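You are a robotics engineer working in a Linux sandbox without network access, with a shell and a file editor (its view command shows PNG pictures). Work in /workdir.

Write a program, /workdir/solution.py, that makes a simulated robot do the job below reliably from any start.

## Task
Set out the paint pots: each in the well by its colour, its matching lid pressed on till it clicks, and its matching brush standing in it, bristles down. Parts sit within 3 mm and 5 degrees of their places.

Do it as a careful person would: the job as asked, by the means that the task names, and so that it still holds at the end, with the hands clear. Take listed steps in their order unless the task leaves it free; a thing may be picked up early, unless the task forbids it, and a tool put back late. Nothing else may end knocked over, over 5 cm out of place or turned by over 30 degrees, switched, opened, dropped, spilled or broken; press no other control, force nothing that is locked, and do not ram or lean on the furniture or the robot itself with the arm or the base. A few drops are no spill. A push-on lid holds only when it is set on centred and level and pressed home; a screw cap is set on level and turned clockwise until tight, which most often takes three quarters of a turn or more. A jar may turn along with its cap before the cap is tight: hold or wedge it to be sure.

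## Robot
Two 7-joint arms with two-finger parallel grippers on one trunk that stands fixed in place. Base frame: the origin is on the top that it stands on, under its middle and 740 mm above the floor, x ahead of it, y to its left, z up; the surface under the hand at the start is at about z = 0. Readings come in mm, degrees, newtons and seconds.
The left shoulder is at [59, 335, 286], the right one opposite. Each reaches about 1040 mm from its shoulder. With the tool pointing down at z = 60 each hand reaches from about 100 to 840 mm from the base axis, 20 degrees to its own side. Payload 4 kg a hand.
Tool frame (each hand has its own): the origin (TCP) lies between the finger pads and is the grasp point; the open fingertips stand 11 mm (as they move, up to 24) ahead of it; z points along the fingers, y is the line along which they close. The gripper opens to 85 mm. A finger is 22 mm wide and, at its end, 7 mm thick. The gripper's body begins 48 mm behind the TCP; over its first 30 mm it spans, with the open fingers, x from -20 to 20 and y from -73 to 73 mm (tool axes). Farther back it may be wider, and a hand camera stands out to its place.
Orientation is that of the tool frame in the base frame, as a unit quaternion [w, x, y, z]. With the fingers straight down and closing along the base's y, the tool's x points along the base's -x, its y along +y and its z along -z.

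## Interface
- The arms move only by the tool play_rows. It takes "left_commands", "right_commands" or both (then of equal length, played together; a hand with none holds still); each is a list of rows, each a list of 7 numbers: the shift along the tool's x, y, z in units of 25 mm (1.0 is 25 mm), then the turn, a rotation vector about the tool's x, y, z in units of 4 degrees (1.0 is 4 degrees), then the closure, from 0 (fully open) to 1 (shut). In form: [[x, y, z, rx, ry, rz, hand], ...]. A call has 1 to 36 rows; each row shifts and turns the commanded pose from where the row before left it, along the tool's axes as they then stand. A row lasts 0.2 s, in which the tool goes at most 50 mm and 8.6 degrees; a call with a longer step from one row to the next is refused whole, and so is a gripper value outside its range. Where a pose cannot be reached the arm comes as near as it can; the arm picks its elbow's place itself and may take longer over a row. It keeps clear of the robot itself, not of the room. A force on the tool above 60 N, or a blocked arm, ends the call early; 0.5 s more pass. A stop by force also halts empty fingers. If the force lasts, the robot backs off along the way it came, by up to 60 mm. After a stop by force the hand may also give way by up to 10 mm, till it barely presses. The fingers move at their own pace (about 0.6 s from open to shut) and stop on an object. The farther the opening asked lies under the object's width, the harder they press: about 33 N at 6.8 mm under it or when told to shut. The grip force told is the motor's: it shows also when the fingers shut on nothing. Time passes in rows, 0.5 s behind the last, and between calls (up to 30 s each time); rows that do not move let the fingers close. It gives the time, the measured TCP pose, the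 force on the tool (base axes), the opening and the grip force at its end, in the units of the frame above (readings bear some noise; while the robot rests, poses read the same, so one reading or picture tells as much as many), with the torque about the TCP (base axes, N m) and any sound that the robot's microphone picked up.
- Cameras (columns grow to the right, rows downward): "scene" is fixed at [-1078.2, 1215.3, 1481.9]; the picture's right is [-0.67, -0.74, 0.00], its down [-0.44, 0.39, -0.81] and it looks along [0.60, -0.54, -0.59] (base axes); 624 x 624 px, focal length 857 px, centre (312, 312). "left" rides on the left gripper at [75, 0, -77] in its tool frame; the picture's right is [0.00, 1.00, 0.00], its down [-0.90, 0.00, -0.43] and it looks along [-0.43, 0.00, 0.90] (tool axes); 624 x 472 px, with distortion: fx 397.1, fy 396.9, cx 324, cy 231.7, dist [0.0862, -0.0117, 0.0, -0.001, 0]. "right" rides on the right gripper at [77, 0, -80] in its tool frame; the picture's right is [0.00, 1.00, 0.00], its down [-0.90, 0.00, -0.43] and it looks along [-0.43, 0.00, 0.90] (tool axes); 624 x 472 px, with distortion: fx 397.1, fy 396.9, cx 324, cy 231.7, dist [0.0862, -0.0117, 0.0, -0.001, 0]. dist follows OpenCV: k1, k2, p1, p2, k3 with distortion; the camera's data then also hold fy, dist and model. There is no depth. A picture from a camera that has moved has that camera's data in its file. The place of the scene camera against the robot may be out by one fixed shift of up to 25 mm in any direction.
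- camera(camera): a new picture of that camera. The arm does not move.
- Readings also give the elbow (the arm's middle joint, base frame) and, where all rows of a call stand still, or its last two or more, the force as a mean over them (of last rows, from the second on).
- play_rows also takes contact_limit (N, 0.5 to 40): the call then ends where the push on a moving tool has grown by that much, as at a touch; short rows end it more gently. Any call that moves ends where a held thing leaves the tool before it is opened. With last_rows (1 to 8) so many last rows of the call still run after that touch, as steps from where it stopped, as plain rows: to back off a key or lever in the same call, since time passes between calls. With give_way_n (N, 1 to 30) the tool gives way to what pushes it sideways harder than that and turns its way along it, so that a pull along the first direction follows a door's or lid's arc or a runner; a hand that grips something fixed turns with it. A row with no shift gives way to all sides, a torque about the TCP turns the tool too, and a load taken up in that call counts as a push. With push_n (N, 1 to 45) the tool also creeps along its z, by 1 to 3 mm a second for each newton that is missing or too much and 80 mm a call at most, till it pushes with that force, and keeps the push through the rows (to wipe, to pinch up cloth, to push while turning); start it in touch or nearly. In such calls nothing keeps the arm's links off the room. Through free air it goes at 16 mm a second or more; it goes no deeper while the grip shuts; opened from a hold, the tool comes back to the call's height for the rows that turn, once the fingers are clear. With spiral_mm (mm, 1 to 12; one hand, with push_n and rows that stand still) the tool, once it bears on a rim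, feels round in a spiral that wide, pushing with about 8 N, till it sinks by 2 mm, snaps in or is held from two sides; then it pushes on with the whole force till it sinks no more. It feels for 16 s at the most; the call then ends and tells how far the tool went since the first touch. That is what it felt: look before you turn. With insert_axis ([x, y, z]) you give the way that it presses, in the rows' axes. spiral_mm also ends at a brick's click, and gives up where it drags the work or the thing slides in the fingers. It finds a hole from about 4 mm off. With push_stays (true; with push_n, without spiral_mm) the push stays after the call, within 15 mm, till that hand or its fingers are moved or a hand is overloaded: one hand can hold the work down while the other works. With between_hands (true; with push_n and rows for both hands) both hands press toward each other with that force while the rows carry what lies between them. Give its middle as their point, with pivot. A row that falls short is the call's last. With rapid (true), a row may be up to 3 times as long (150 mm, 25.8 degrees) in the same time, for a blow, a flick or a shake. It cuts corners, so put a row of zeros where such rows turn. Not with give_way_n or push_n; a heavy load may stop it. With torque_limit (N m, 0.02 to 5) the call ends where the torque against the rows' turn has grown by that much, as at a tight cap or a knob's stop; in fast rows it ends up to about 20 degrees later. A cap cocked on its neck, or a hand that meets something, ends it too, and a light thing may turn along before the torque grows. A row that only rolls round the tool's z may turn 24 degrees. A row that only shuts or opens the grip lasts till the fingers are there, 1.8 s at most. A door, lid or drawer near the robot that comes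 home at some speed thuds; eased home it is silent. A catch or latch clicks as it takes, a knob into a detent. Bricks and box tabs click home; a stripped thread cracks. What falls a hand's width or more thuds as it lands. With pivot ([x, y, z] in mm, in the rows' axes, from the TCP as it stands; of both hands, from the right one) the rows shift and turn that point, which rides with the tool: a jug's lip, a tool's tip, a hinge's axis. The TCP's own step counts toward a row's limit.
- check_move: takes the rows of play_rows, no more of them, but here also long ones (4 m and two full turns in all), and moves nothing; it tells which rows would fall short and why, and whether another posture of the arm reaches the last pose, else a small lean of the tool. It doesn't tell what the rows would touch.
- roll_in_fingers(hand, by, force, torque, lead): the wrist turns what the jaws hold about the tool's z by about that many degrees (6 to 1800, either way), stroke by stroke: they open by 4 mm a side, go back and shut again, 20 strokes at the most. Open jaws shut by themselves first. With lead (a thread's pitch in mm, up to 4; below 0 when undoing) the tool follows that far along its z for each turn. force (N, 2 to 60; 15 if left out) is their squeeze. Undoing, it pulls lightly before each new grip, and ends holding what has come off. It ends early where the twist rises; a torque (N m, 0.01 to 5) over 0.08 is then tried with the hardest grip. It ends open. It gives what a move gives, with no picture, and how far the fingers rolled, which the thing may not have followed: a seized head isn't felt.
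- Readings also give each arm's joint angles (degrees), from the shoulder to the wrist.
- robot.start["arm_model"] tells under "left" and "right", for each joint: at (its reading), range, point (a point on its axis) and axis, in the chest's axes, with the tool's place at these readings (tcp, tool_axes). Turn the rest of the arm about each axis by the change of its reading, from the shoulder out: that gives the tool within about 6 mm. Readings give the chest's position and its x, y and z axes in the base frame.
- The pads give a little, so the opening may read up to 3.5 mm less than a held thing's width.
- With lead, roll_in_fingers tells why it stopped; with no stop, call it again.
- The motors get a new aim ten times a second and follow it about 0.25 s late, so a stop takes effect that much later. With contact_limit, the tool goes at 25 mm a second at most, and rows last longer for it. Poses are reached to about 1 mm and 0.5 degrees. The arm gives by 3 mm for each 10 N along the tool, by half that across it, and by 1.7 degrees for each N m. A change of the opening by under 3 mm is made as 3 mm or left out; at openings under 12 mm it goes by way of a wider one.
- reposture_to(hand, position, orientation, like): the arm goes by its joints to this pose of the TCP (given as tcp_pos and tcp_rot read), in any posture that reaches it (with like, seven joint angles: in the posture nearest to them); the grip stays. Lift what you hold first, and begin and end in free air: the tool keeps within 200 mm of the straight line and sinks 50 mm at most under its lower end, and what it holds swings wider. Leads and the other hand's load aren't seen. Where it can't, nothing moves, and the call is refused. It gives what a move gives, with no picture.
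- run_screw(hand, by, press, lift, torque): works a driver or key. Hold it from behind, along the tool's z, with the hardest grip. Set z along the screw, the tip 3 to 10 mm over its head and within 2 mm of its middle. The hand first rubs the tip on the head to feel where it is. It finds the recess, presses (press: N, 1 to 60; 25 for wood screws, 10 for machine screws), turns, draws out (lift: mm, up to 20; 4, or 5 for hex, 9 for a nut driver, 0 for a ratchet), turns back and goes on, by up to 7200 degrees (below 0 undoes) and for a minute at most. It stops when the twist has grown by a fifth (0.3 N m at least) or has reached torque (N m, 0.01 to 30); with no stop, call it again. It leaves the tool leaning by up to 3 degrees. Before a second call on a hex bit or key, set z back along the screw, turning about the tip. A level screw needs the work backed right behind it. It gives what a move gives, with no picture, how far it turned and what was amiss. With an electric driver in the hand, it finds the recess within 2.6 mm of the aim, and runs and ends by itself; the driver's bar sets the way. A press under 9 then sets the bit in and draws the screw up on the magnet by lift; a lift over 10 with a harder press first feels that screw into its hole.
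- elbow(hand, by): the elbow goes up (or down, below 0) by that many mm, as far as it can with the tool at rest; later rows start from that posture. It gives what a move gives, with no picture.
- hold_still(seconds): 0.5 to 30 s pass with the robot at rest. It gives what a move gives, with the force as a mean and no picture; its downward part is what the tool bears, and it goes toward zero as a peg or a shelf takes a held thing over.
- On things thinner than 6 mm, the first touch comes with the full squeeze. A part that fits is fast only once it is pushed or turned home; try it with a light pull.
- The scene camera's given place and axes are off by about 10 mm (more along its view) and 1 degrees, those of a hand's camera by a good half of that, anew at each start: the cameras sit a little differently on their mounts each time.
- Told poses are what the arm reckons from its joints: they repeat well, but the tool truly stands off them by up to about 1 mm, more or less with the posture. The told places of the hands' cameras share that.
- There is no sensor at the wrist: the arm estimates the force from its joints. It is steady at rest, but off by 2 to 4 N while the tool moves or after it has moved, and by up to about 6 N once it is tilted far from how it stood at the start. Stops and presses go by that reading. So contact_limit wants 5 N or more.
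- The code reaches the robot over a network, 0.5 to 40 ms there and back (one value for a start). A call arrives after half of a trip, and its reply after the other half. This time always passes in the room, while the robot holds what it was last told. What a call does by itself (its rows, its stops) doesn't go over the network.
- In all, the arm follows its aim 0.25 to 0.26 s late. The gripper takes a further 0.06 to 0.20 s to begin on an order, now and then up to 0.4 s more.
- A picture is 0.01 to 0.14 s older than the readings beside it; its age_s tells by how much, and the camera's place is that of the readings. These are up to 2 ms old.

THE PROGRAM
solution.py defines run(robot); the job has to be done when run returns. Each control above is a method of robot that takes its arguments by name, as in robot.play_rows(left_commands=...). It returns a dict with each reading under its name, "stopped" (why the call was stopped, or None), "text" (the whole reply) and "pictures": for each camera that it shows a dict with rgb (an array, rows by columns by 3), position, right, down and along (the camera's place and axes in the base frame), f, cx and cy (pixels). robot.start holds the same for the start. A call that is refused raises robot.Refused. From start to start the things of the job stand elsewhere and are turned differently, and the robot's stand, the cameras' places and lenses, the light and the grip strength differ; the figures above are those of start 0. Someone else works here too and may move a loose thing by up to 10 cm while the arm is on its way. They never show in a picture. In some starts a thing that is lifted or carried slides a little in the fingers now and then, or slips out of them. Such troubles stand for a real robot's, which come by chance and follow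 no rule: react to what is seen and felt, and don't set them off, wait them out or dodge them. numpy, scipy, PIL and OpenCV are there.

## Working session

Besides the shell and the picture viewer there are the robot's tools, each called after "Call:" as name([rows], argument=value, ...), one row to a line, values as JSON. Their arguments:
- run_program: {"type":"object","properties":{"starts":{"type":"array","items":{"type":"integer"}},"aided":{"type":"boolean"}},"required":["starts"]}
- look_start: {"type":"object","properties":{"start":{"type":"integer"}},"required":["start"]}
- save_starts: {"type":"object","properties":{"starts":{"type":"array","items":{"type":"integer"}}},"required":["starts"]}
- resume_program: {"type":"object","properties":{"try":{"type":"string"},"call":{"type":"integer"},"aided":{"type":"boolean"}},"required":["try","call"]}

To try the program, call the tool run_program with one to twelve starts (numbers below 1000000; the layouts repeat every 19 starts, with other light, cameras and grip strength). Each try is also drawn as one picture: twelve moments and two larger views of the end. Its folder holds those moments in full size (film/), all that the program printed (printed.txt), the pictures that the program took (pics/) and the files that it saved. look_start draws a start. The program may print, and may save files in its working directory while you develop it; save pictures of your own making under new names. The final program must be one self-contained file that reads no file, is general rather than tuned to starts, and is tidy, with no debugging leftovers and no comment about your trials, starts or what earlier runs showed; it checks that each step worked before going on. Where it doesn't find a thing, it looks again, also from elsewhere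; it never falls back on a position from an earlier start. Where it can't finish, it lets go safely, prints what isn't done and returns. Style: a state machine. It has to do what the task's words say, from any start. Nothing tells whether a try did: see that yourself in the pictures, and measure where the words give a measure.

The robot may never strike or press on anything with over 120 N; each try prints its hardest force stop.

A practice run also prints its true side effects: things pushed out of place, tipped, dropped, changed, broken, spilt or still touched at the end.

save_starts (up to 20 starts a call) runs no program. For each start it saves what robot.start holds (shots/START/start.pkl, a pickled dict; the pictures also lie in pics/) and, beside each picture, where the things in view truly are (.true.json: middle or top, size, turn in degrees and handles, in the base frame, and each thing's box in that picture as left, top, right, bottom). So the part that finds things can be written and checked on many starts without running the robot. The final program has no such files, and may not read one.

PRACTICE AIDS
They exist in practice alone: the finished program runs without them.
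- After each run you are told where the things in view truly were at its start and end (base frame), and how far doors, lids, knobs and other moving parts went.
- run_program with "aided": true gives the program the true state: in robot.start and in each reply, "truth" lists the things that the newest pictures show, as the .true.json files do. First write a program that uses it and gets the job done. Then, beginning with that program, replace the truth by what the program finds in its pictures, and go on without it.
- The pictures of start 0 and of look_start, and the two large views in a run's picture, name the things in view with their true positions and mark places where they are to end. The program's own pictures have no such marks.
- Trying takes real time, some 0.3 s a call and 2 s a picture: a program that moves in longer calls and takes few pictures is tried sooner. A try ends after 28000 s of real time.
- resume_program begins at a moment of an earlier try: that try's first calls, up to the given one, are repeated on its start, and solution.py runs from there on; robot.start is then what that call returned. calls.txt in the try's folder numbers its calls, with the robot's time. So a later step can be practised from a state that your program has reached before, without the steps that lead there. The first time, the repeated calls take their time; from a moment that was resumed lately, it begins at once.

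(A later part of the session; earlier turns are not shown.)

```bash
cd /workdir; cat dev/s5_body.py; cat dev/dbg.py
```

```text
# ---------------------------------------------------------------- the robot

class Setback(Exception):
    """A step did not go as planned; the state machine looks again and starts the step anew."""


class NoWay(Setback):
    """An arm found no path to a posture, and has not moved."""


class Body:
    """The robot's readings, and its moves, which are checked against what is known of the scene."""

    def __init__(self, robot, scene):
        self.robot, self.scene = robot, scene
        self.readings = dict(robot.start)
        self.arms = {hand: Arm(robot.start, hand) for hand in HANDS}
        self.aim = {hand: FULL_OPENING for hand in HANDS}       # the opening that was last asked for
        self.goal = {hand: None for hand in HANDS}              # the pose that was last asked for
        self.load = {hand: None for hand in HANDS}              # (key, pose in the tool's axes)
        self.cameras = {hand: Camera() for hand in HANDS}
        self.rng = np.random.default_rng(0)

    def call(self, control, **arguments):
        try:
            self.readings.update(getattr(self.robot, control)(**arguments))
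        except self.robot.Refused as refusal:
            raise Setback(f"{control} was refused: {refusal}") from refusal

    def pose(self, hand):
        w, x, y, z = self.readings[hand + "_tcp_rot"]
        return np.array(self.readings[hand + "_tcp_pos"], float), Rotation.from_quat([x, y, z, w]).as_matrix()

    def angles(self, hand):
        return np.array(self.readings[hand + "_joint angles"], float)

    def opening(self, hand):
        return self.readings[hand + "_gripper_width"]

    def force(self, hand):
        return np.array(self.readings[hand + "_ft_force"], float)

    def holds(self, hand):
        return self.readings[hand + "_grip_force"] > 3 and self.opening(hand) > 5

    def heard_click(self):
        return any(sound in self.readings["text"] for sound in ("snap", "click"))

    def other_arm(self, hand):
        other = other_hand(hand)
        return self.arms[other].solids(self.angles(other))

    def obstacles(self, hand):
        """Everything that a travelling hand has to keep clear of."""
        carried = [self.load[hand][0]] if self.load[hand] else []
        return self.scene.room(TRAVEL_HEIGHT) + self.scene.things(without=carried) + self.other_arm(hand)

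    def spheres(self, hand):
        spheres = hand_spheres(self.opening(hand))
        if self.load[hand]:
            (kind, _), held = self.load[hand]
            spheres = np.vstack([spheres, load_spheres(kind, held)])
        return spheres

    def rows(self, hand, rows, **options):
        """Plays rows of (shift, turn) in mm and degrees.  Tells whether they ran to their end."""
        commands = [[*map(float, np.r_[row[:3] / 25, row[3:] / 4]), 1 - self.aim[hand] / FULL_OPENING] for row in rows]
        self.call("play_rows", **{hand + "_commands": commands}, **options)
        if self.readings["stopped"] or "push_n" in options:
            self.goal[hand] = None
        return not self.readings["stopped"]

    def grip(self, hand, opening):
        self.aim[hand] = opening
        self.rows(hand, np.zeros((1, 6)))

    def slide(self, hand, position, axes=None, step=15.0, **options):
        """Moves the TCP in a straight line.  Tells whether it got there."""
        here, now = self.pose(hand)
        if self.goal[hand] and np.linalg.norm(self.goal[hand][0] - here) < 2:
            here, now = self.goal[hand]
        self.goal[hand] = position, now if axes is None else axes
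        twist = Rotation.from_matrix(now.T @ self.goal[hand][1]).as_rotvec(degrees=True)
        count = int(min(max(np.linalg.norm(position - here) / step, np.linalg.norm(twist) / 4), 35)) + 1
        frames = now @ turn(twist, np.arange(count) / count)
        ran = self.rows(hand, np.c_[(position - here) @ frames, np.tile(twist, (count, 1))] / count, **options)
        return ran and np.linalg.norm(self.pose(hand)[0] - position) < 3

    def move(self, hand, position, axes=None, **options):
        """A slide that has to get there."""
        if not self.slide(hand, position, axes, **options):
            raise Setback(f"the {hand} hand fell short of its aim: {self.readings['stopped'] or 'out of reach'}")

    def rise(self, hand):
        """Lifts a hand, with what it holds, straight up to the travel height."""
        for _ in range(3):
            position, axes = self.pose(hand)
            height = rise_needed(position[None], axes[None], self.spheres(hand))[0]
            if height < 3 or self.slide(hand, position + height * UP):
                return

    def let_go(self, hand, opening):
        """Opens the fingers and draws them back."""
        self.load[hand] = None
        self.grip(hand, opening)
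        position, axes = self.pose(hand)
        self.slide(hand, position - BACK_OFF * axes[:, 2])
        self.rise(hand)

    def travel(self, hand, goal, position=None, axes=None):
        """Takes an arm to a posture along a free path; position and axes fix its last pose exactly."""
        arm, now = self.arms[hand], self.angles(hand)
        path = find_path(arm, now, goal, self.spheres(hand), self.obstacles(hand), self.rng)
        if path is None:
            raise NoWay(f"no free path for the {hand} arm")
        stops = [stop for a, b in zip([now] + path, path) for stop in short_legs(arm, a, b)]
        tcp, tool, _, _ = arm.forward(np.array(stops))
        if position is not None:
            tcp[-1], tool[-1] = position, axes
        for stop, place, frame in zip(stops, tcp, tool):
            x, y, z, w = Rotation.from_matrix(frame).as_quat().tolist()
            self.call("reposture_to", hand=hand, position=place.tolist(), orientation=[w, x, y, z], like=stop.tolist())
            self.goal[hand] = place, frame
            if self.readings["stopped"]:
                raise Setback(f"the {hand} arm was stopped: {self.readings['stopped']}")

    def stow(self, hand):
        if np.abs(self.angles(hand) - STOWED).max() > 5:
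            self.travel(hand, STOWED)

    def picture(self, hand):
        self.call("hold_still", seconds=0.5)
        shot = self.robot.camera(camera=hand)["pictures"][hand]
        arms = self.other_arm(hand) + self.arms[hand].solids(self.angles(hand))[:2]
        return Picture(shot, self.cameras[hand], *self.pose(hand), self.opening(hand), arms)

    def look(self, hand, target, distance, slants=(0, 12, 25, 38), yaw=None, unlike=None, without=(), avoid=()):
        """Takes a picture of a point (None if the hand finds no place for that).

        yaw is the wanted turn of the hand, unlike a direction of view to keep away from, without are
        the parts that may be at the point, and avoid further solids to keep clear of.
        """
        target = np.array(target, float)
        angles, direction, yaws, cost = viewpoints(self.arms[hand], target, distance, self.obstacles(hand) + list(avoid), slants)
        screens = self.scene.room()[1:] + self.scene.things(without) + self.other_arm(hand) + [self.arms[hand].column]
        cost = cost + 2 * effort(angles, self.angles(hand)) + np.abs(angle(direction, -UP) - slants[0]) / 20
        cost += 5 * ~in_sight(target - distance * direction, target - 20 * direction, screens)
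        if yaw is not None:
            cost += np.abs((yaws - yaw + 180) % 360 - 180) / 8
        if unlike is not None:
            cost += np.maximum(45 - angle(direction, unlike), 0) / 5
        for k in np.argsort(cost)[:3]:
            try:
                self.travel(hand, angles[k])
            except NoWay:
                continue
            if self.aim[hand] != FULL_OPENING:
                self.grip(hand, FULL_OPENING)
            return self.picture(hand)
        return None


def other_hand(hand):
    return HANDS[1 - HANDS.index(hand)]
# ---- development logging only
import pickle,time,traceback,sys
_LOG=open('log.txt','w'); _shots=[]; _job=[None]
def L(*a): print(*a,file=_LOG,flush=True)
np.set_printoptions(precision=1,suppress=True,linewidth=200)
_NAME={'pot':'paint pot','lid':'funnel lid','brush':'chubby brush'}
_truth={}
def _tr(r):
    for t in (r.get('truth') or []):
        if isinstance(t,dict) and 'name' in t: _truth[t['name']]=t
def _wrap(cls,name,after):
    f=getattr(cls,name)
    def g(self,*a,**k):
        r=f(self,*a,**k); after(self,r,*a,**k); return r
    setattr(cls,name,g)
_n=[0]
def _call(self,r,control,**k):
    _n[0]+=1; R=self.readings; h=k.get('hand') or ('left' if 'left_commands' in k else 'right' if 'right_commands' in k else None)
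    if control=='hold_still': return
    extra=[l for l in R['text'].split('\n') if any(w in l for w in ('heard','reach','felt','spiral','sank','slid','left the'))]
    L(f"  #{_n[0]} t{R['clock']:.0f} {control[:4]} {h[0]}",{a:b for a,b in k.items() if a in('contact_limit','push_n','spiral_mm','give_way_n')} or '',self.pose(h)[0],'F',self.force(h),'w',self.opening(h),R[h+'_grip_force'],R['stopped'] or '',*extra)
_wrap(Body,'call',_call)
class _Rob:
    def __init__(s,r): s.r=r; s.start=r.start; s.Refused=r.Refused
    def __getattr__(s,n): return getattr(s.r,n)
    def camera(s,camera):
        r=s.r.camera(camera=camera); _n[0]+=1; _truth.clear(); _tr(r); s.last=r; return r
def _pic(self,p,hand):
    p.n=_n[0]; _shots.append(dict(n=p.n,hand=hand,shot=self.robot.last['pictures'][hand],pose=(p.tcp,p.tool),opening=p.opening,error=p.camera.error.copy(),grey=p.camera.grey,truth=dict(_truth),angles={h:self.angles(h) for h in HANDS}))
    _shots[-1]['shot']={k:v for k,v in _shots[-1]['shot'].items() if k!='rgb'}
    p.truth=dict(_truth)
_wrap(Body,'picture',_pic)
_measure=measure; _mlog=[]
def measure(key,pose,pictures,*a,**k):
    r=_measure(key,pose,pictures,*a,**k); who=sys._getframe(1).f_code.co_name
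    if (who!='locate' or sys._getframe(2).f_code.co_name=='find') and pictures and (r[1]>.5 or who not in('locate','inspect')):
        t=pictures[-1].truth.get(key[1]+' '+_NAME[key[0]])
        L(f'   {who} {key} pics',[p.n for p in pictures],'at',r[0].centre,'ax',np.round(r[0].axis*57.3,1),'moved',r[0].centre-pose.centre,f'{angle(r[0].axis,pose.axis):.1f} score {r[1]:.2f}',*(['ERR',r[0].centre-t['centre'],'tilt',t['tilt']] if t else []))
        _mlog.append((who,key,pose,r,[(p.n,p.position) for p in pictures]))
    return r
_register=register
def register(p,*a):
    q=p.position; _register(p,*a); L('   register',p.n,p.position-q)
_sc=shows_change
def shows_change(p,s):
    r=_sc(p,s)
    if r: L('   CHANGE in',p.n)
    return r
for _s in State:
    if _s is not State.END:
        def _mk(f,n):
            def g(self):
                L(n.upper(),self.key if n not in('choose',) else '',f'cpu {time.process_time():.0f}')
                try: r=f(self)
                except Setback as e: L('  SETBACK',e); raise
                if n=='calibrate': L(self.scene.tray,[c.error for c in self.body.cameras.values()])
                if n=='map': L(self.scene.table.ravel(),self.scene.block,self.scene.rest,self.scene.leaflet,{k[1][0]+k[0]:(np.round(p.centre).tolist(),int(p.tilt())) for k,p in self.scene.parts.items() if k not in self.scene.done})
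                if n=='find' and r is State.PICK: p=self.plan; L('   plan',p.hand,p.hold.along,p.hold.depth,'lean',np.round(np.degrees(np.arctan2(p.held.axis[0],-p.held.axis[2]))),'cost',round(p.cost,1),'to',p.target.centre)
                return r
            return g
        setattr(Job,_s.name.lower(),_mk(getattr(Job,_s.name.lower()),_s.name.lower()))
def run(robot):
    job=Job(_Rob(robot))
    try: job.run()
    finally:
        def plain(o):
            if isinstance(o,Pose): return {'centre':o.centre,'axis':o.axis}
            if isinstance(o,(list,tuple)): return type(o)(plain(x) for x in o)
            if isinstance(o,dict): return {k:plain(v) for k,v in o.items()}
            return o
        pickle.dump(plain(dict(shots=_shots,mlog=_mlog,scene=job.scene.__dict__)),open('dbg.pkl','wb'))
```

```bash
cd /workdir; cat dev/s6_job.py
```

```text
# ---------------------------------------------------------------- the job

# Points on the table that each hand looks at to map it (y toward the hand's own side).
MAP_POINTS = ((110, 130), (210, 400), (430, 330), (520, 60), (700, 300), (290, 0))
TRAY_VIEWS = ((380, 95), (340, 165), (240, -130), (230, 150), (230, 25))       # distance and yaw
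ENTRY = {"pot": 20.0, "lid": 9.0, "brush": 63.0}        # how far over its place a part meets its seat
SHORT = {"pot": [0.0], "lid": [0.0], "brush": [6.0, 18.0, 30.0]}    # heights over its place to let it go at
TRIES = 6               # for each part
PRESS_OPENING = 38.0    # sets the fingertips on a lid's flat ring
SEEN = 0.65             # the share of an outline that has to be borne out


class State(Enum):
    CALIBRATE = auto()
    MAP = auto()
    CHOOSE = auto()
    FIND = auto()
    PICK = auto()
    CARRY = auto()
    INSERT = auto()
    RELEASE = auto()
    PRESS = auto()
    CHECK = auto()
    RECOVER = auto()
    REVIEW = auto()
    END = auto()


class Job:
    """The state machine.  Each state is the method of its name, and returns the next state."""

    def __init__(self, robot):
        self.scene = Scene()
        self.body = Body(robot, self.scene)
        self.key = self.plan = self.hand = self.witness = None
        self.views = []                 # the latest pictures of the part in work
        self.clicked = set()
        self.tries, self.alarms = Counter(), Counter()
        self.calibrated = False

    def run(self):
        state, setbacks = State.CALIBRATE, 0
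        while state is not State.END and setbacks < 60:
            try:
                state = getattr(self, state.name.lower())()
            except Setback as setback:
                print(f"{state.name.lower()} {self.name(self.key)}: {setback}")
                state, setbacks = State.RECOVER, setbacks + 1
        self.end()

    @staticmethod
    def name(key):
        return f"{key[1]} {key[0]}" if key else "table"

    # ------------------------------------------------------------ getting to know the table

    def calibrate(self):
        """Finds the tray, and from it how each hand's camera sits."""
        body, scene = self.body, self.scene
        for hand in HANDS:
            body.slide(hand, np.r_[body.pose(hand)[0][:2], 360.0], step=30)
        places = []
        for hand in HANDS:
            side = body.arms[hand].side
            body.stow(other_hand(hand))
            for x, y in ((290, 0), (290, 140), (290, -140), (420, 0), (170, 0)):
                picture = body.look(hand, (x, y, 0) if scene.tray is None else on_table(scene.tray, UP), 450, (0, 12, 25), 30 * side)
                if picture and find_tray(picture, scene):
                    break
            else:
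                raise Setback("the tray is not in sight")
            pictures = [picture]
            for distance, yaw in TRAY_VIEWS:
                picture = body.look(hand, on_table(scene.tray, (-10, 0, TRAY_TOP)), distance, (0, 12, 25), yaw * side)
                if picture:
                    pictures.append(picture)
                    agreement = calibrate(pictures, scene, [20, 20, 3])
            if len(pictures) < 4 or agreement.min() < 0.5:
                raise Setback(f"the {hand} camera's pictures of the tray do not agree")
            places.append(scene.tray)
        scene.tray, self.calibrated = np.mean(places, axis=0), True
        return State.MAP

    def map(self):
        """Looks over the whole table, and notes the furniture and the loose parts."""
        body, scene, pictures = self.body, self.scene, []
        for hand in sorted(HANDS, key=lambda h: np.abs(body.angles(h) - STOWED).max(), reverse=True):
            body.stow(other_hand(hand))
            pictures += [body.look(hand, (x, y * body.arms[hand].side, 0), 480) for x, y in MAP_POINTS]
        pictures = [picture for picture in pictures if picture]
        find_furniture(pictures, scene)
        for place in (scene.rest, scene.block):
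            if place is not None:
                pictures += self.look_at(on_table(place, (0, 0, 30)), 400)
        if any(place is None for place in (scene.rest, scene.block, scene.leaflet)):
            for x, y in product((200, 450), (-520, -180, 180, 520)):
                pictures += self.look_at((x, y, 0), 480)
        find_furniture(pictures, scene)
        loose = [key for key in product(KINDS, COLOURS) if key not in scene.done]
        for key in loose:
            scene.parts.pop(key, None)
        for least in (0.85, SEEN - 0.1):
            for key in [key for key in loose if key not in scene.parts]:
                pose, score = locate(key, pictures, scene)
                if score > least:
                    scene.parts[key] = pose
        return State.CHOOSE

    def look_at(self, target, distance, **options):
        """A list with a picture of a point, by the nearer hand if it can; empty if neither can."""
        for hand in sorted(HANDS, key=lambda h: -self.body.arms[h].side * target[1] + 100 * self.is_stowed(h)):
            self.body.stow(other_hand(hand))
            picture = self.body.look(hand, target, distance, **options)
            if picture:
                return [picture]
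        return []

    def is_stowed(self, hand):
        return np.abs(self.body.angles(hand) - STOWED).max() <= 5

    def alarmed(self, picture):
        """Whether a picture calls for a new map.  One part's turn gives rise to two at the most."""
        if self.alarms[self.key] >= 2 or not shows_change(picture, self.scene):
            return False
        self.alarms[self.key] += 1
        print("something on the table has moved")
        return True

    # ------------------------------------------------------------ one part after the other

    def choose(self):
        """All pots come first, then the lids, then the brushes.  A part that gave trouble waits its turn."""
        done = self.scene.done
        for below, kind in zip((None,) + KINDS, KINDS):
            ready = [(kind, colour) for colour in COLOURS if (kind, colour) not in done
                     and self.tries[kind, colour] < TRIES and (below is None or (below, colour) in done)]
            if ready:
                self.key = min(ready, key=lambda key: self.tries[key] // 2)
                self.tries[self.key] += 1
                return State.FIND
        return State.REVIEW

    def find(self):
        """Looks closely at the part, and plans its move."""
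        scene, key = self.scene, self.key
        if key not in scene.parts:
            print(f"the {self.name(key)} is not in sight")
            return State.MAP
        self.views = []
        for _ in range(3):
            known = scene.parts[key]
            self.views += self.look_at(known.centre, 270, slants=(25, 12, 38, 0), without=[key],
                                       unlike=self.views[-1].axes[2] if self.views else None)
            pose, score = locate(key, self.views, scene)
            if score > SEEN:
                scene.parts[key] = settled(key[0], pose)
                if np.linalg.norm(pose.centre - known.centre) < 5:
                    break
        else:
            return State.MAP
        if self.alarmed(self.views[-1]):
            self.tries[key] -= 1
            return State.MAP
        self.plan = self.plan_for(key)
        if self.plan is None:
            raise Setback("no grasp takes it to its place")
        self.hand = self.plan.hand
        return State.PICK

    def solids_for(self, hand, key):
        return self.scene.room() + self.scene.things([key]) + self.body.arms[other_hand(hand)].solids(STOWED)

    def plan_for(self, key):
        kind, scene = key[0], self.scene
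        solids = {hand: self.solids_for(hand, key) for hand in HANDS}
        targets = [(scene.home(key).raised(height), height / 20) for height in SHORT[kind]]
        return plan_move(self.body.arms, solids, kind, HOLDS[kind], scene.parts[key], targets)

    def pick(self):
        body, scene, key, plan, hand = self.body, self.scene, self.key, self.plan, self.hand
        body.stow(other_hand(hand))
        body.travel(hand, plan.pick.hover_angles, plan.pick.hover, plan.pick.axes)
        body.grip(hand, plan.hold.opening)
        picture, known = body.picture(hand), scene.parts[key]
        if self.alarmed(picture):
            self.tries[key] -= 1
            return State.MAP
        pose, score = measure(key, known, self.views + [picture], scene.things([key]), [4, 4, 3, 3, 3], 12)
        if score < SEEN or np.linalg.norm(pose.centre - known.centre) > 6:
            raise Setback("it is not where it was seen")
        pose = scene.parts[key] = settled(key[0], pose)
        axes = swing(known.axis, pose.axis) @ plan.pick.axes
        position = pose.centre - axes @ plan.held.centre
        body.move(hand, position - BACK_OFF * axes[:, 2], axes)
        body.slide(hand, position, axes, step=5, contact_limit=7)
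        if np.linalg.norm(body.pose(hand)[0] - position) > 3:
            raise Setback("the fingers met something on their way to it")
        body.grip(hand, plan.hold.squeeze)
        if not body.holds(hand) or abs(body.opening(hand) - plan.hold.width) > 7:
            body.grip(hand, plan.hold.opening)
            raise Setback("the fingers did not get it")
        held = pose.seen_from(*body.pose(hand))
        body.load[hand] = key, Pose(held.centre * [1, 0, 1], unit(held.axis * [1, 0, 1]))
        del scene.parts[key]
        body.rise(hand)
        if not body.holds(hand):
            raise Setback("it did not come up with the hand")
        return State.CARRY

    def carried(self):
        return self.body.load[self.hand][1].carried_to(*self.body.pose(self.hand))

    def carry(self):
        """Takes the part to above its place, and measures how it sits in the fingers."""
        body, key, plan, hand = self.body, self.key, self.plan, self.hand
        for _ in range(3):
            held, here = body.load[hand][1], body.angles(hand)
            ways = reaches(body.arms[hand], key[0], plan.hold, held, plan.target, self.solids_for(hand, key))
            if not ways:
                raise Setback("it cannot be set down as it is held")
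            way = min(ways, key=lambda reach: reach.cost + effort(here, reach.lifted_angles))
            body.stow(other_hand(hand))
            body.travel(hand, way.lifted_angles, way.lifted, way.axes)
            if key[0] == "brush":
                self.post_witness(way)
            now = self.inspect()
            held_now = now.seen_from(*body.pose(hand))
            body.load[hand] = key, held_now
            if np.linalg.norm(held_now.centre - held.centre) < 6 and angle(held_now.axis, held.axis) < 6:
                break
        return State.INSERT

    def post_witness(self, way):
        """Sets the other hand where its camera sees the brush's tip and the lid, across the fingers."""
        body, arm = self.body, self.body.arms[self.hand]
        low = arm.follow(way.lifted_angles[None], way.position[None], way.axes[None])[0]
        back = arm.follow(low[None], way.hover[None], way.axes[None])[0]
        picture = body.look(other_hand(self.hand), self.scene.well(self.key[1], 95), 260, (55, 45, 65), unlike=way.axes[:, 2],
                            without=[("lid", self.key[1])], avoid=arm.solids(low) + arm.solids(back))
        self.witness = other_hand(self.hand) if picture else None

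    def inspect(self):
        """Where the held part is, measured against the tray."""
        body, scene, key, hand = self.body, self.scene, self.key, self.hand
        if not body.holds(hand):
            raise Setback("it has slipped out of the fingers")
        expected, (tcp, tool) = self.carried(), body.pose(hand)
        pictures = [body.picture(hand)]
        if key[0] == "brush" and self.witness:
            pictures.append(body.picture(self.witness))
            pictures[1].arms = []
        for picture in pictures:
            register(picture, scene, scene.things() + part_solids(key[0], expected))
        best = None, 0.0
        squeeze = max(1 - body.opening(hand) / self.plan.hold.width, 0) if key[0] == "lid" else 0.0
        for pivot, drop in product((0, 10, -10, 22, -22, 40, -40), (0, 7, 14)):
            grip, swung = tcp - self.plan.hold.depth * tool[:, 2], turn(tool[:, 1], pivot)
            guess = Pose(grip + swung @ (expected.centre - grip), swung @ expected.axis).raised(-drop)
            found = measure(key, guess, pictures, scene.things(), [3, 3, 3, 5, 1], 16, tool[:, 1], squeeze)
            best = max(best, found, key=lambda result: result[1])
            if best[1] > 0.7:
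                break
        if best[1] < 0.5:
            raise Setback("it cannot be made out in the fingers")
        return best[0]

    def bring(self, wanted):
        """The pose of the tool that puts the held part at the wanted pose."""
        held, axes = self.body.load[self.hand][1], self.body.pose(self.hand)[1]
        axes = swing(axes @ held.axis, wanted.axis) @ axes
        return wanted.centre - axes @ held.centre, axes

    def insert(self):
        """Lines the part up just over its seat, and lowers it in by feel."""
        body, key, hand, target = self.body, self.key, self.hand, self.plan.target
        home = self.scene.home(key)
        over = home.raised(ENTRY[key[0]] + (12 if key[0] == "brush" else 6))
        for _ in range(4):
            body.move(hand, *self.bring(over), step=10, contact_limit=8)
            now = self.inspect()
            body.load[hand] = key, now.seen_from(*body.pose(hand))
            if np.linalg.norm(now.centre - over.centre) < 2 and now.tilt() < 2.5:
                break
        body.move(hand, *self.bring(over.raised(-3)))
        body.slide(hand, *self.bring(target.raised(-3)), step=4, contact_limit=6)
        if not body.holds(hand):
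            raise Setback("it has slipped out of the fingers")
        if self.carried().centre[2] > target.centre[2] + 2.5:
            axis = body.pose(hand)[1].T @ -UP
            body.rows(hand, np.zeros((3, 6)), push_n=9, spiral_mm=4, insert_axis=axis.tolist())
            body.slide(hand, body.pose(hand)[0] + (target.centre[2] - 2 - self.carried().centre[2]) * UP, step=4, contact_limit=6)
        if self.carried().centre[2] > target.centre[2] + 3:
            raise Setback("it does not go in")
        return State.RELEASE

    def release(self):
        body, hand, key = self.body, self.hand, self.key
        self.scene.parts[key] = self.scene.home(key)
        body.let_go(hand, self.plan.hold.opening)
        return State.PRESS if key[0] == "lid" else State.CHECK

    def press(self):
        """Presses the lid home with the fingertips, straight from above."""
        body, scene, key, hand = self.body, self.scene, self.key, self.hand
        hold = Hold(22.5, -fingertip(PRESS_OPENING), 0, PRESS_OPENING, PRESS_OPENING, PRESS_OPENING)
        home = scene.home(key)
        ways = reaches(body.arms[hand], "lid", hold, held_pose(hold, 0), home.raised(5), self.solids_for(hand, key))
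        if not ways:
            raise Setback("the hand cannot get over it")
        way = min(ways, key=lambda reach: reach.cost + 3 * effort(body.angles(hand), reach.hover_angles))
        body.travel(hand, way.hover_angles, way.hover, way.axes)
        picture = body.picture(hand)
        told = picture.position
        register(picture, scene, [solid for other, pose in scene.parts.items() for solid in part_solids(other[0], pose)])
        pose, score = measure(key, home.raised(1), [picture], scene.things([key, ("pot", key[1])]), [3, 3, 3, 4, 4])
        if score < SEEN or np.linalg.norm((pose.centre - home.centre)[:2]) > 3 or pose.tilt() > 6:
            scene.parts[key] = pose
            raise Setback("it does not lie centred and level on its pot")
        body.grip(hand, PRESS_OPENING)
        body.move(hand, way.position + told - picture.position, way.axes)
        body.slide(hand, body.pose(hand)[0] - 12 * UP, step=3, contact_limit=6)
        for force in (22, 34, 45):
            if not body.heard_click():
                body.rows(hand, np.zeros((8, 6)), push_n=force)
        if body.heard_click():
            self.clicked.add(key)
        body.let_go(hand, PRESS_OPENING + 4)
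        if key not in self.clicked:
            raise Setback("it did not click")
        return State.CHECK

    def is_home(self, key, picture):
        scene, home = self.scene, self.scene.home(key)
        spread = [1, 1, 8, 3, 3] if key[0] == "brush" else [2, 2, 2, 3, 3]
        pose, score = measure(key, home, [picture], scene.things([key]), spread, 12)
        return score > 0.5 and np.linalg.norm(pose.centre - home.centre) < 4.5 and pose.tilt() < 6

    def check(self):
        body, scene, key = self.body, self.scene, self.key
        views = [body.picture(self.witness if key[0] == "brush" and self.witness else self.hand)]
        for attempt in range(3):
            for picture in views:
                register(picture, scene, scene.things())
                if self.is_home(key, picture):
                    scene.done.add(key)
                    return State.CHOOSE
            if attempt < 2:
                views = self.look_at(scene.home(key).centre, 260, slants=(38, 25, 50), without=[(kind, key[1]) for kind in KINDS],
                                     unlike=views[0].axes[2] if views else None)
        raise Setback("it is not seen in its place")

    def recover(self):
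        body, scene, hand = self.body, self.scene, self.hand
        if not self.calibrated:
            self.tries[None] += 1
            return State.CALIBRATE if self.tries[None] < 3 else State.END
        if hand and body.load[hand]:
            if body.holds(hand):
                body.rise(hand)
                self.tries[self.key] += 1
                return State.CARRY if self.tries[self.key] < TRIES else State.END
            body.load[hand] = None
        for hand in HANDS:
            body.rise(hand)
        return State.MAP

    def review(self):
        return State.END

    def end(self):
        for hand in HANDS:
            self.body.stow(hand)
        undone = [self.name(key) for key in product(KINDS, COLOURS) if key not in self.scene.done]
        print("Not done: " + ", ".join(undone) if undone else "All four paint pots are set out.")


def run(robot):
    Job(robot).run()
```

```bash
cd /workdir; ls runs; ls runs/011_start16; tail -60 runs/011_start16/log.txt; cat dev/rl.py; cat dev/t21.py; cat dev/ed.py
```

```text
002_start1
004_start16
005_start16
006_start11
007_start0
007_start7
008_start1
008_start10
008_start2
008_start3
008_start4
008_start5
008_start6
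008_start8
008_start9
009_start16
010_start16
011_start16
011_start3
calls.txt
dbg.pkl
film
film.png
log.txt
pics
printed.txt
solution.py
   register 472 [ 0.9 -0.5  0.5]
   inspect ('brush', 'green') pics [470, 472] at [310.1 -20.4 167. ] ax [-0.2 -0.  57.3] moved [-0.1 -0.2  1.7] 0.1 score 0.81 ERR [-0.9  0.6 -1. ] tilt 0
  #473 t730 play l {'contact_limit': 8} [300.8 -24.8 191.5] F [-5.4  0.7  1.6] w 10.9 30.8 
   register 475 [0. 0. 0.]
   register 477 [ 0.9 -0.5  0.5]
   inspect ('brush', 'green') pics [475, 477] at [310.1 -20.5 166. ] ax [-0.2 -0.1 57.3] moved [-0.1 -0.1  0.5] 0.0 score 0.80 ERR [-0.9  0.5 -1. ] tilt 0
  #478 t734 play l  [300.3 -24.3 187.7] F [-5.1  0.5  0.7] w 10.9 31.2 
  #479 t738 play l {'contact_limit': 6} [300.4 -24.1 122.9] F [-3.4 -1.1  3.2] w 10.9 31.0 stopped in row 18 (left hand): the force on the tool changed by as much as was asked; the commanded pose now lies on the row's line, as far along as the tool got
RELEASE ('brush', 'green') cpu 55
  #480 t739 play l  [300.3 -24.1 122.8] F [-3.4 -1.2  2.9] w 32.0 0.1 
  #481 t740 play l  [259.1 -39.3 134.6] F [-3.2  0.8  0. ] w 32.0 0.1 
  #482 t741 play l  [258.9 -39.1 169.4] F [-3.8  0.1 -1.3] w 32.0 0.1 
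CHECK ('brush', 'green') cpu 55
   register 484 [ 0.7 -0.2  0.5]
   is_home ('brush', 'green') pics [484] at [309.7 -19.7  90.7] ax [-1.1 -1.2 57.3] moved [0.2 0.3 0.7] 1.7 score 0.83 ERR [-0.3  1.3 -7.3] tilt 0
CHOOSE  cpu 55
FIND ('brush', 'blue') cpu 55
  #485 t746 repo l  [122.6 171.3 267.7] F [ 1.  -2.5 -0.2] w 32.0 0.1 
  #486 t749 repo l  [297.8 146.4 353. ] F [-2.  -1.1 -0.7] w 32.0 0.1 
  #487 t752 repo l  [360.3 328.9 635.9] F [-1.2 -1.7 -1.3] w 32.0 0.1 
  #488 t754 repo r  [ 420.5 -356.1  198.6] F [ 0.1  0.7 -0.2] w 85.2 0.1 
   locate ('brush', 'blue') pics [490] at [ 412.3 -325.7   23.8] ax [-48.8  30.1   0.1] moved [ 0.1  1.  -0.9] 0.2 score 0.92 ERR [-0.7  0.3 -0.2] tilt 90
   plan left 22 -11 lean -75.0 cost 3.8 to [ 309.5 -100.    96. ]
PICK ('brush', 'blue') cpu 57
  #491 t761 repo r  [ 458.  -343.3  419.3] F [-0.7  1.  -2.8] w 85.2 0.1 
  #492 t766 repo r  [ 361.  -328.9  635.4] F [-0.1  0.7 -1.2] w 85.2 0.0 
  #493 t770 repo l  [549.8  29.9 462.3] F [-2.4  1.4  0.2] w 32.0 0.1 
  #494 t774 repo l  [ 382.3 -305.1  118.8] F [-1.2  0.4  0.4] w 32.0 0.1 
  #495 t775 play l  [ 382.2 -305.1  118.6] F [-1.2  0.5  0.2] w 32.0 0.1 
   pick ('brush', 'blue') pics [490, 497] at [ 413.2 -326.5   24.4] ax [-48.8  30.1   0.2] moved [ 0.9 -0.8  0.6] 0.1 score 0.93 ERR [ 0.2 -0.5  0.4] tilt 90
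  #498 t777 play l  [ 383.2 -305.8   78.3] F [-1.9 -1.6 -0.3] w 32.0 0.1 
  #499 t779 play l {'contact_limit': 7} [ 392.4 -312.8   35.3] F [-0.8 -0.7  1.2] w 32.0 0.1 
  #500 t781 play l  [ 392.8 -312.8   35.8] F [-0.7 -0.6  0.9] w 10.4 31.0 
  #501 t782 play l  [ 392.8 -312.6  119.8] F [-2.7 -0.5 -0.3] w 10.4 31.0 
CARRY ('brush', 'blue') cpu 57
  #502 t784 repo l  [ 411.9 -297.3  144.6] F [-3.5 -0.4 -1. ] w 10.4 30.6 
  #503 t791 repo l  [ 250.  -152.9  282. ] F [-3.2 -1.8 -0.3] w 10.4 30.8 
  #504 t793 repo l  [ 299.1 -104.   278.3] F [-3.5 -1.1  1.4] w 10.4 30.4 
  #505 t794 repo l  [ 298.8 -104.   237.8] F [-2.3 -1.9  0.2] w 10.4 30.8 
  #506 t795 repo l  [ 298.7 -104.1  198.4] F [-3.   1.6  1. ] w 10.4 31.0 
  #507 t802 repo r  [ 368.7 -207.8  208.6] F [ 1.8  0.4 -0.7] w 85.2 0.1 
   register 511 [0. 0. 0.]
   register 513 [ 0.8 -0.8  0.8]
   inspect ('brush', 'blue') pics [511, 513] at [308.8 -99.1 172.4] ax [-0.   0.2 57.3] moved [-0.6  1.1 -1.3] 0.1 score 0.75 ERR [-1.2  0.9 -1.6] tilt 0
INSERT ('brush', 'blue') cpu 59
  #514 t807 play l {'contact_limit': 8} [ 299.1 -105.1  191.2] F [-4.8  2.1  1. ] w 10.4 30.4 
   register 516 [0. 0. 0.]
   register 518 [ 0.9 -0.9  0.9]
   inspect ('brush', 'blue') pics [516, 518] at [ 309.1 -100.5  166.1] ax [ 0.   0.3 57.3] moved [-0.2 -0.3  0.8] 0.2 score 0.80 ERR [-0.9  0.5 -0.9] tilt 0
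  #519 t810 play l  [ 299.  -105.3  187. ] F [-3.8  0.4  1.1] w 10.4 30.7 
  #520 t814 play l {'contact_limit': 6} [ 299.4 -104.7  122.4] F [-3.6  0.9  1.7] w 10.4 30.8 stopped in row 18 (left hand): the force on the tool changed by as much as was asked; the commanded pose now lies on the row's line, as far along as the tool got
RELEASE ('brush', 'blue') cpu 59
  #521 t815 play l  [ 299.4 -104.7  122.3] F [-3.7  0.7  1.1] w 32.0 0.0 
  #522 t817 play l  [ 258.4 -119.2  134.4] F [-3.5  0.4 -1.3] w 32.0 0.1 
  #523 t818 play l  [ 258.5 -118.7  168.9] F [-2.7 -1.4 -1.4] w 32.0 0.1 
CHECK ('brush', 'blue') cpu 59
   register 525 [ 0.8 -0.7  0.7]
   is_home ('brush', 'blue') pics [525] at [311.1 -99.2  86.3] ax [ 1.7  0.9 57.3] moved [ 1.6  0.8 -3.7] 1.9 score 0.81 ERR [  0.1  -3.2 -11.7] tilt 3
CHOOSE  cpu 59
REVIEW ('brush', 'blue') cpu 59
import pickle,glob,os,sys,cv2,numpy as np
sys.path.insert(0,'/workdir/dev')
from lib import *
np.set_printoptions(precision=1,suppress=True,linewidth=200)
NAME={'pot':'paint pot','lid':'funnel lid','brush':'chubby brush'}
class Run:
    def __init__(s,pat):
        s.dir=sorted(glob.glob('/workdir/runs/'+pat+'*'))[-1]
        s.d=pickle.load(open(s.dir+'/dbg.pkl','rb'))
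        fs=[f for f in sorted(glob.glob(s.dir+'/pics/*.png'),key=lambda f:int(os.path.basename(f).split('_')[0])) if not os.path.basename(f).startswith('000_')]
        s.shots={}
        for sh,f in zip(s.d['shots'],fs): sh['file']=f; s.shots[sh['n']]=sh
        s.scene=Scene(**{k:v for k,v in s.d['scene'].items() if k!='parts'})
        s.scene.parts={k:Pose(**v) for k,v in s.d['scene']['parts'].items()}
    def pic(s,n):
        sh=s.shots[n]; cam=Camera(); cam.grey=sh['grey']; cam.error=sh['error']
        p=Picture(dict(sh['shot'],rgb=cv2.imread(sh['file'])[...,::-1].copy()),cam,*sh['pose'],sh['opening']); p.n=n; p.truth=sh['truth']
        return p
    def true(s,n,key): return s.shots[n]['truth'].get(key[1]+' '+NAME[key[0]])
def full(p):
    return (np.clip(p.rgb*0.5,0,1)**0.7*255).astype(np.uint8)[...,::-1].copy()
def draw(im,p,key,pose,solids=(),reach=3,M=None):
    M=np.array([[1,0,0],[0,1,0.]]) if M is None else M
    o,R=in_camera(p.position,p.axes,pose.centre,swing(UP,pose.axis))
    pts,edge,nrm,found=p.edges(part_pieces(key),o,R,reach,solids)
    for u,e,f in zip(p.project(o+pts@R.T),edge,found):
        cv2.circle(im,tuple(np.round((M@np.r_[u,1])*4).astype(int)),3,(255,255,255) if f else (255,0,255),-1,cv2.LINE_AA,2)
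        if f: cv2.circle(im,tuple(np.round((M@np.r_[e,1])*4).astype(int)),3,(255,255,0),-1,cv2.LINE_AA,2)
    return im
def overlay(p,key,pose,solids=(),size=300,span=None,reach=3):
    c=p.pixels(pose.centre); d=np.linalg.norm(pose.centre-p.position)
    r=(span or (90 if key[0]=='brush' else 48))*397/d; k=size/(2*r)
    M=np.array([[k,0,size/2-k*c[0]],[0,k,size/2-k*c[1]]])
    im=cv2.warpAffine(full(p),M,(size,size),flags=cv2.INTER_CUBIC)
    if reach: draw(im,p,key,pose,solids,reach,M)
    cv2.putText(im,str(getattr(p,'n','')),(4,14),0,0.45,(255,255,255),1)
    return im
def sheet(ims,cols,f='/workdir/v/a.png'):
    ims=list(ims); ims+=[0*ims[0]]*(-len(ims)%cols); cv2.imwrite(f,np.vstack([np.hstack(ims[i:i+cols]) for i in range(0,len(ims),cols)]))
if __name__=='__main__':   # rl.py run scale cols n...
    r=Run(sys.argv[1]); sc=float(sys.argv[2]); ims=[]
    for n in sys.argv[4:]:
        im=cv2.resize(cv2.imread(r.shots[int(n)]['file']),None,fx=sc,fy=sc,interpolation=cv2.INTER_AREA); cv2.putText(im,n,(4,14),0,0.5,(255,255,255),1); ims.append(im)
    sheet(ims,int(sys.argv[3]))
from rl import *
for d in sys.argv[1:]:
    r=Run(d)
    for c in COLOURS:
        last=None; o=[]
        for n in r.shots:
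            t=r.true(n,('brush',c))
            if t and t['tilt']<45:
                v=(t['centre'],t['tilt'],t['foot_top_z'],t['yaw'])
                if v!=last: o.append(f'{n}:{[int(x) for x in v[0]]} t{v[1]} {v[2]} y{v[3]}')
                last=v
        print(d,c,*o,sep=' | ')
def sub(f,*pairs):
    f='/workdir/dev/'+f; s=open(f).read()
    for a,b in pairs:
        assert s.count(a)==1,(f,a,s.count(a))
        s=s.replace(a,b)
    open(f,'w').write(s)
def between(f,a,b,new):
    f='/workdir/dev/'+f; s=open(f).read(); i=s.index(a); j=s.index(b,i+1) if b else len(s)
    open(f,'w').write(s[:i]+new+s[j:])
```

View /workdir/start0/pics/000_scene.png

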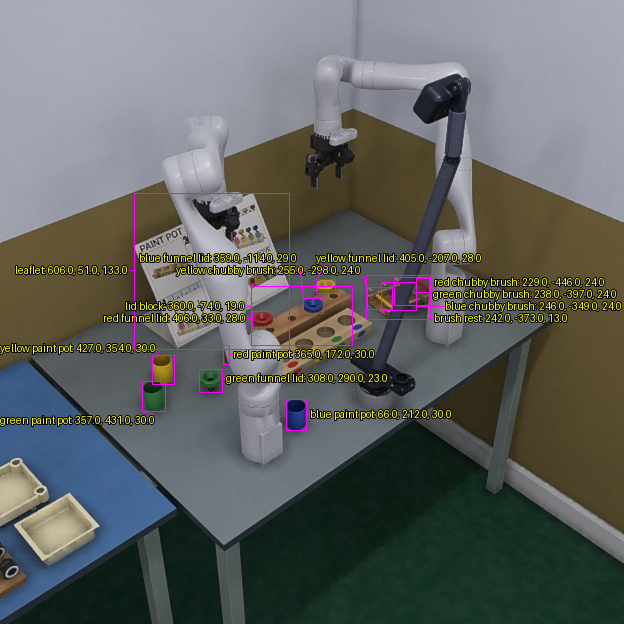

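```bash
cd /workdir; ls runs/011_start16/film; cd dev; python3 t21.py 011_start16 011_start3; cat ../runs/011_start16/printed.txt | tail -30
```

```text
00_0s.png
01_40s.png
02_68s.png
03_103s.png
04_148s.png
05_194s.png
06_274s.png
07_340s.png
08_468s.png
09_649s.png
10_723s.png
11_819s.png
011_start16 | red | 343:[309, 141, 174] t1 [94.0, 254.0] y-52.0 | 350:[310, 141, 166] t0 [86.0, 246.0] y-52.0 | 358:[314, 140, 98] t2 [18.0, 178.0] y-52.0
011_start16 | yellow | 422:[310, 60, 173] t0 [93.0, 253.0] y128.0 | 429:[311, 59, 167] t0 [87.0, 247.0] y128.0 | 438:[306, 58, 98] t4 [18.0, 178.0] y129.0
011_start16 | green | 463:[310, -20, 174] t0 [94.0, 254.0] y119.0 | 467:[309, -20, 174] t0 [94.0, 254.0] y119.0 | 470:[311, -21, 168] t0 [88.0, 248.0] y120.0 | 475:[311, -21, 167] t0 [87.0, 247.0] y120.0 | 484:[310, -21, 98] t0 [18.0, 178.0] y120.0
011_start16 | blue | 509:[310, -100, 174] t0 [94.0, 254.0] y97.0 | 516:[310, -101, 167] t0 [87.0, 247.0] y97.0 | 525:[311, -96, 98] t3 [18.0, 178.0] y97.0
011_start3 | red | 354:[311, 141, 174] t1 [94.0, 254.0] y-15.0 | 361:[309, 140, 165] t0 [85.0, 246.0] y-15.0 | 363:[309, 140, 165] t0 [85.0, 245.0] y-15.0 | 370:[309, 140, 98] t1 [18.0, 178.0] y-15.0
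011_start3 | yellow | 389:[310, 60, 173] t1 [92.0, 253.0] y126.0 | 396:[310, 60, 166] t0 [86.0, 246.0] y126.0 | 405:[309, 60, 98] t0 [18.0, 178.0] y127.0
011_start3 | green | 475:[309, -20, 173] t0 [93.0, 253.0] y136.0 | 482:[309, -21, 165] t0 [85.0, 245.0] y136.0 | 491:[308, -20, 98] t0 [18.0, 178.0] y136.0
011_start3 | blue | 558:[308, -100, 172] t1 [91.0, 252.0] y85.0 | 560:[308, -100, 171] t1 [91.0, 252.0] y85.0 | 562:[308, -100, 172] t1 [91.0, 252.0] y85.0 | 565:[309, -100, 165] t0 [85.0, 245.0] y85.0 | 574:[309, -97, 98] t2 [18.0, 178.0] y85.0
find yellow brush: no free path for the left arm
Traceback (most recent call last):
  File "solution.py", line 1692, in run
    try: job.run()
         ~~~~~~~^^
  File "solution.py", line 1297, in run
    self.end()
    ~~~~~~~~^^
  File "solution.py", line 1620, in end
    self.body.stow(hand)
    ~~~~~~~~~~~~~~^^^^^^
  File "solution.py", line 1211, in stow
    self.travel(hand, STOWED)
    ~~~~~~~~~~~^^^^^^^^^^^^^^
  File "solution.py", line 1197, in travel
    raise NoWay(f"no free path for the {hand} arm")
<run_path>.NoWay: no free path for the left arm
```

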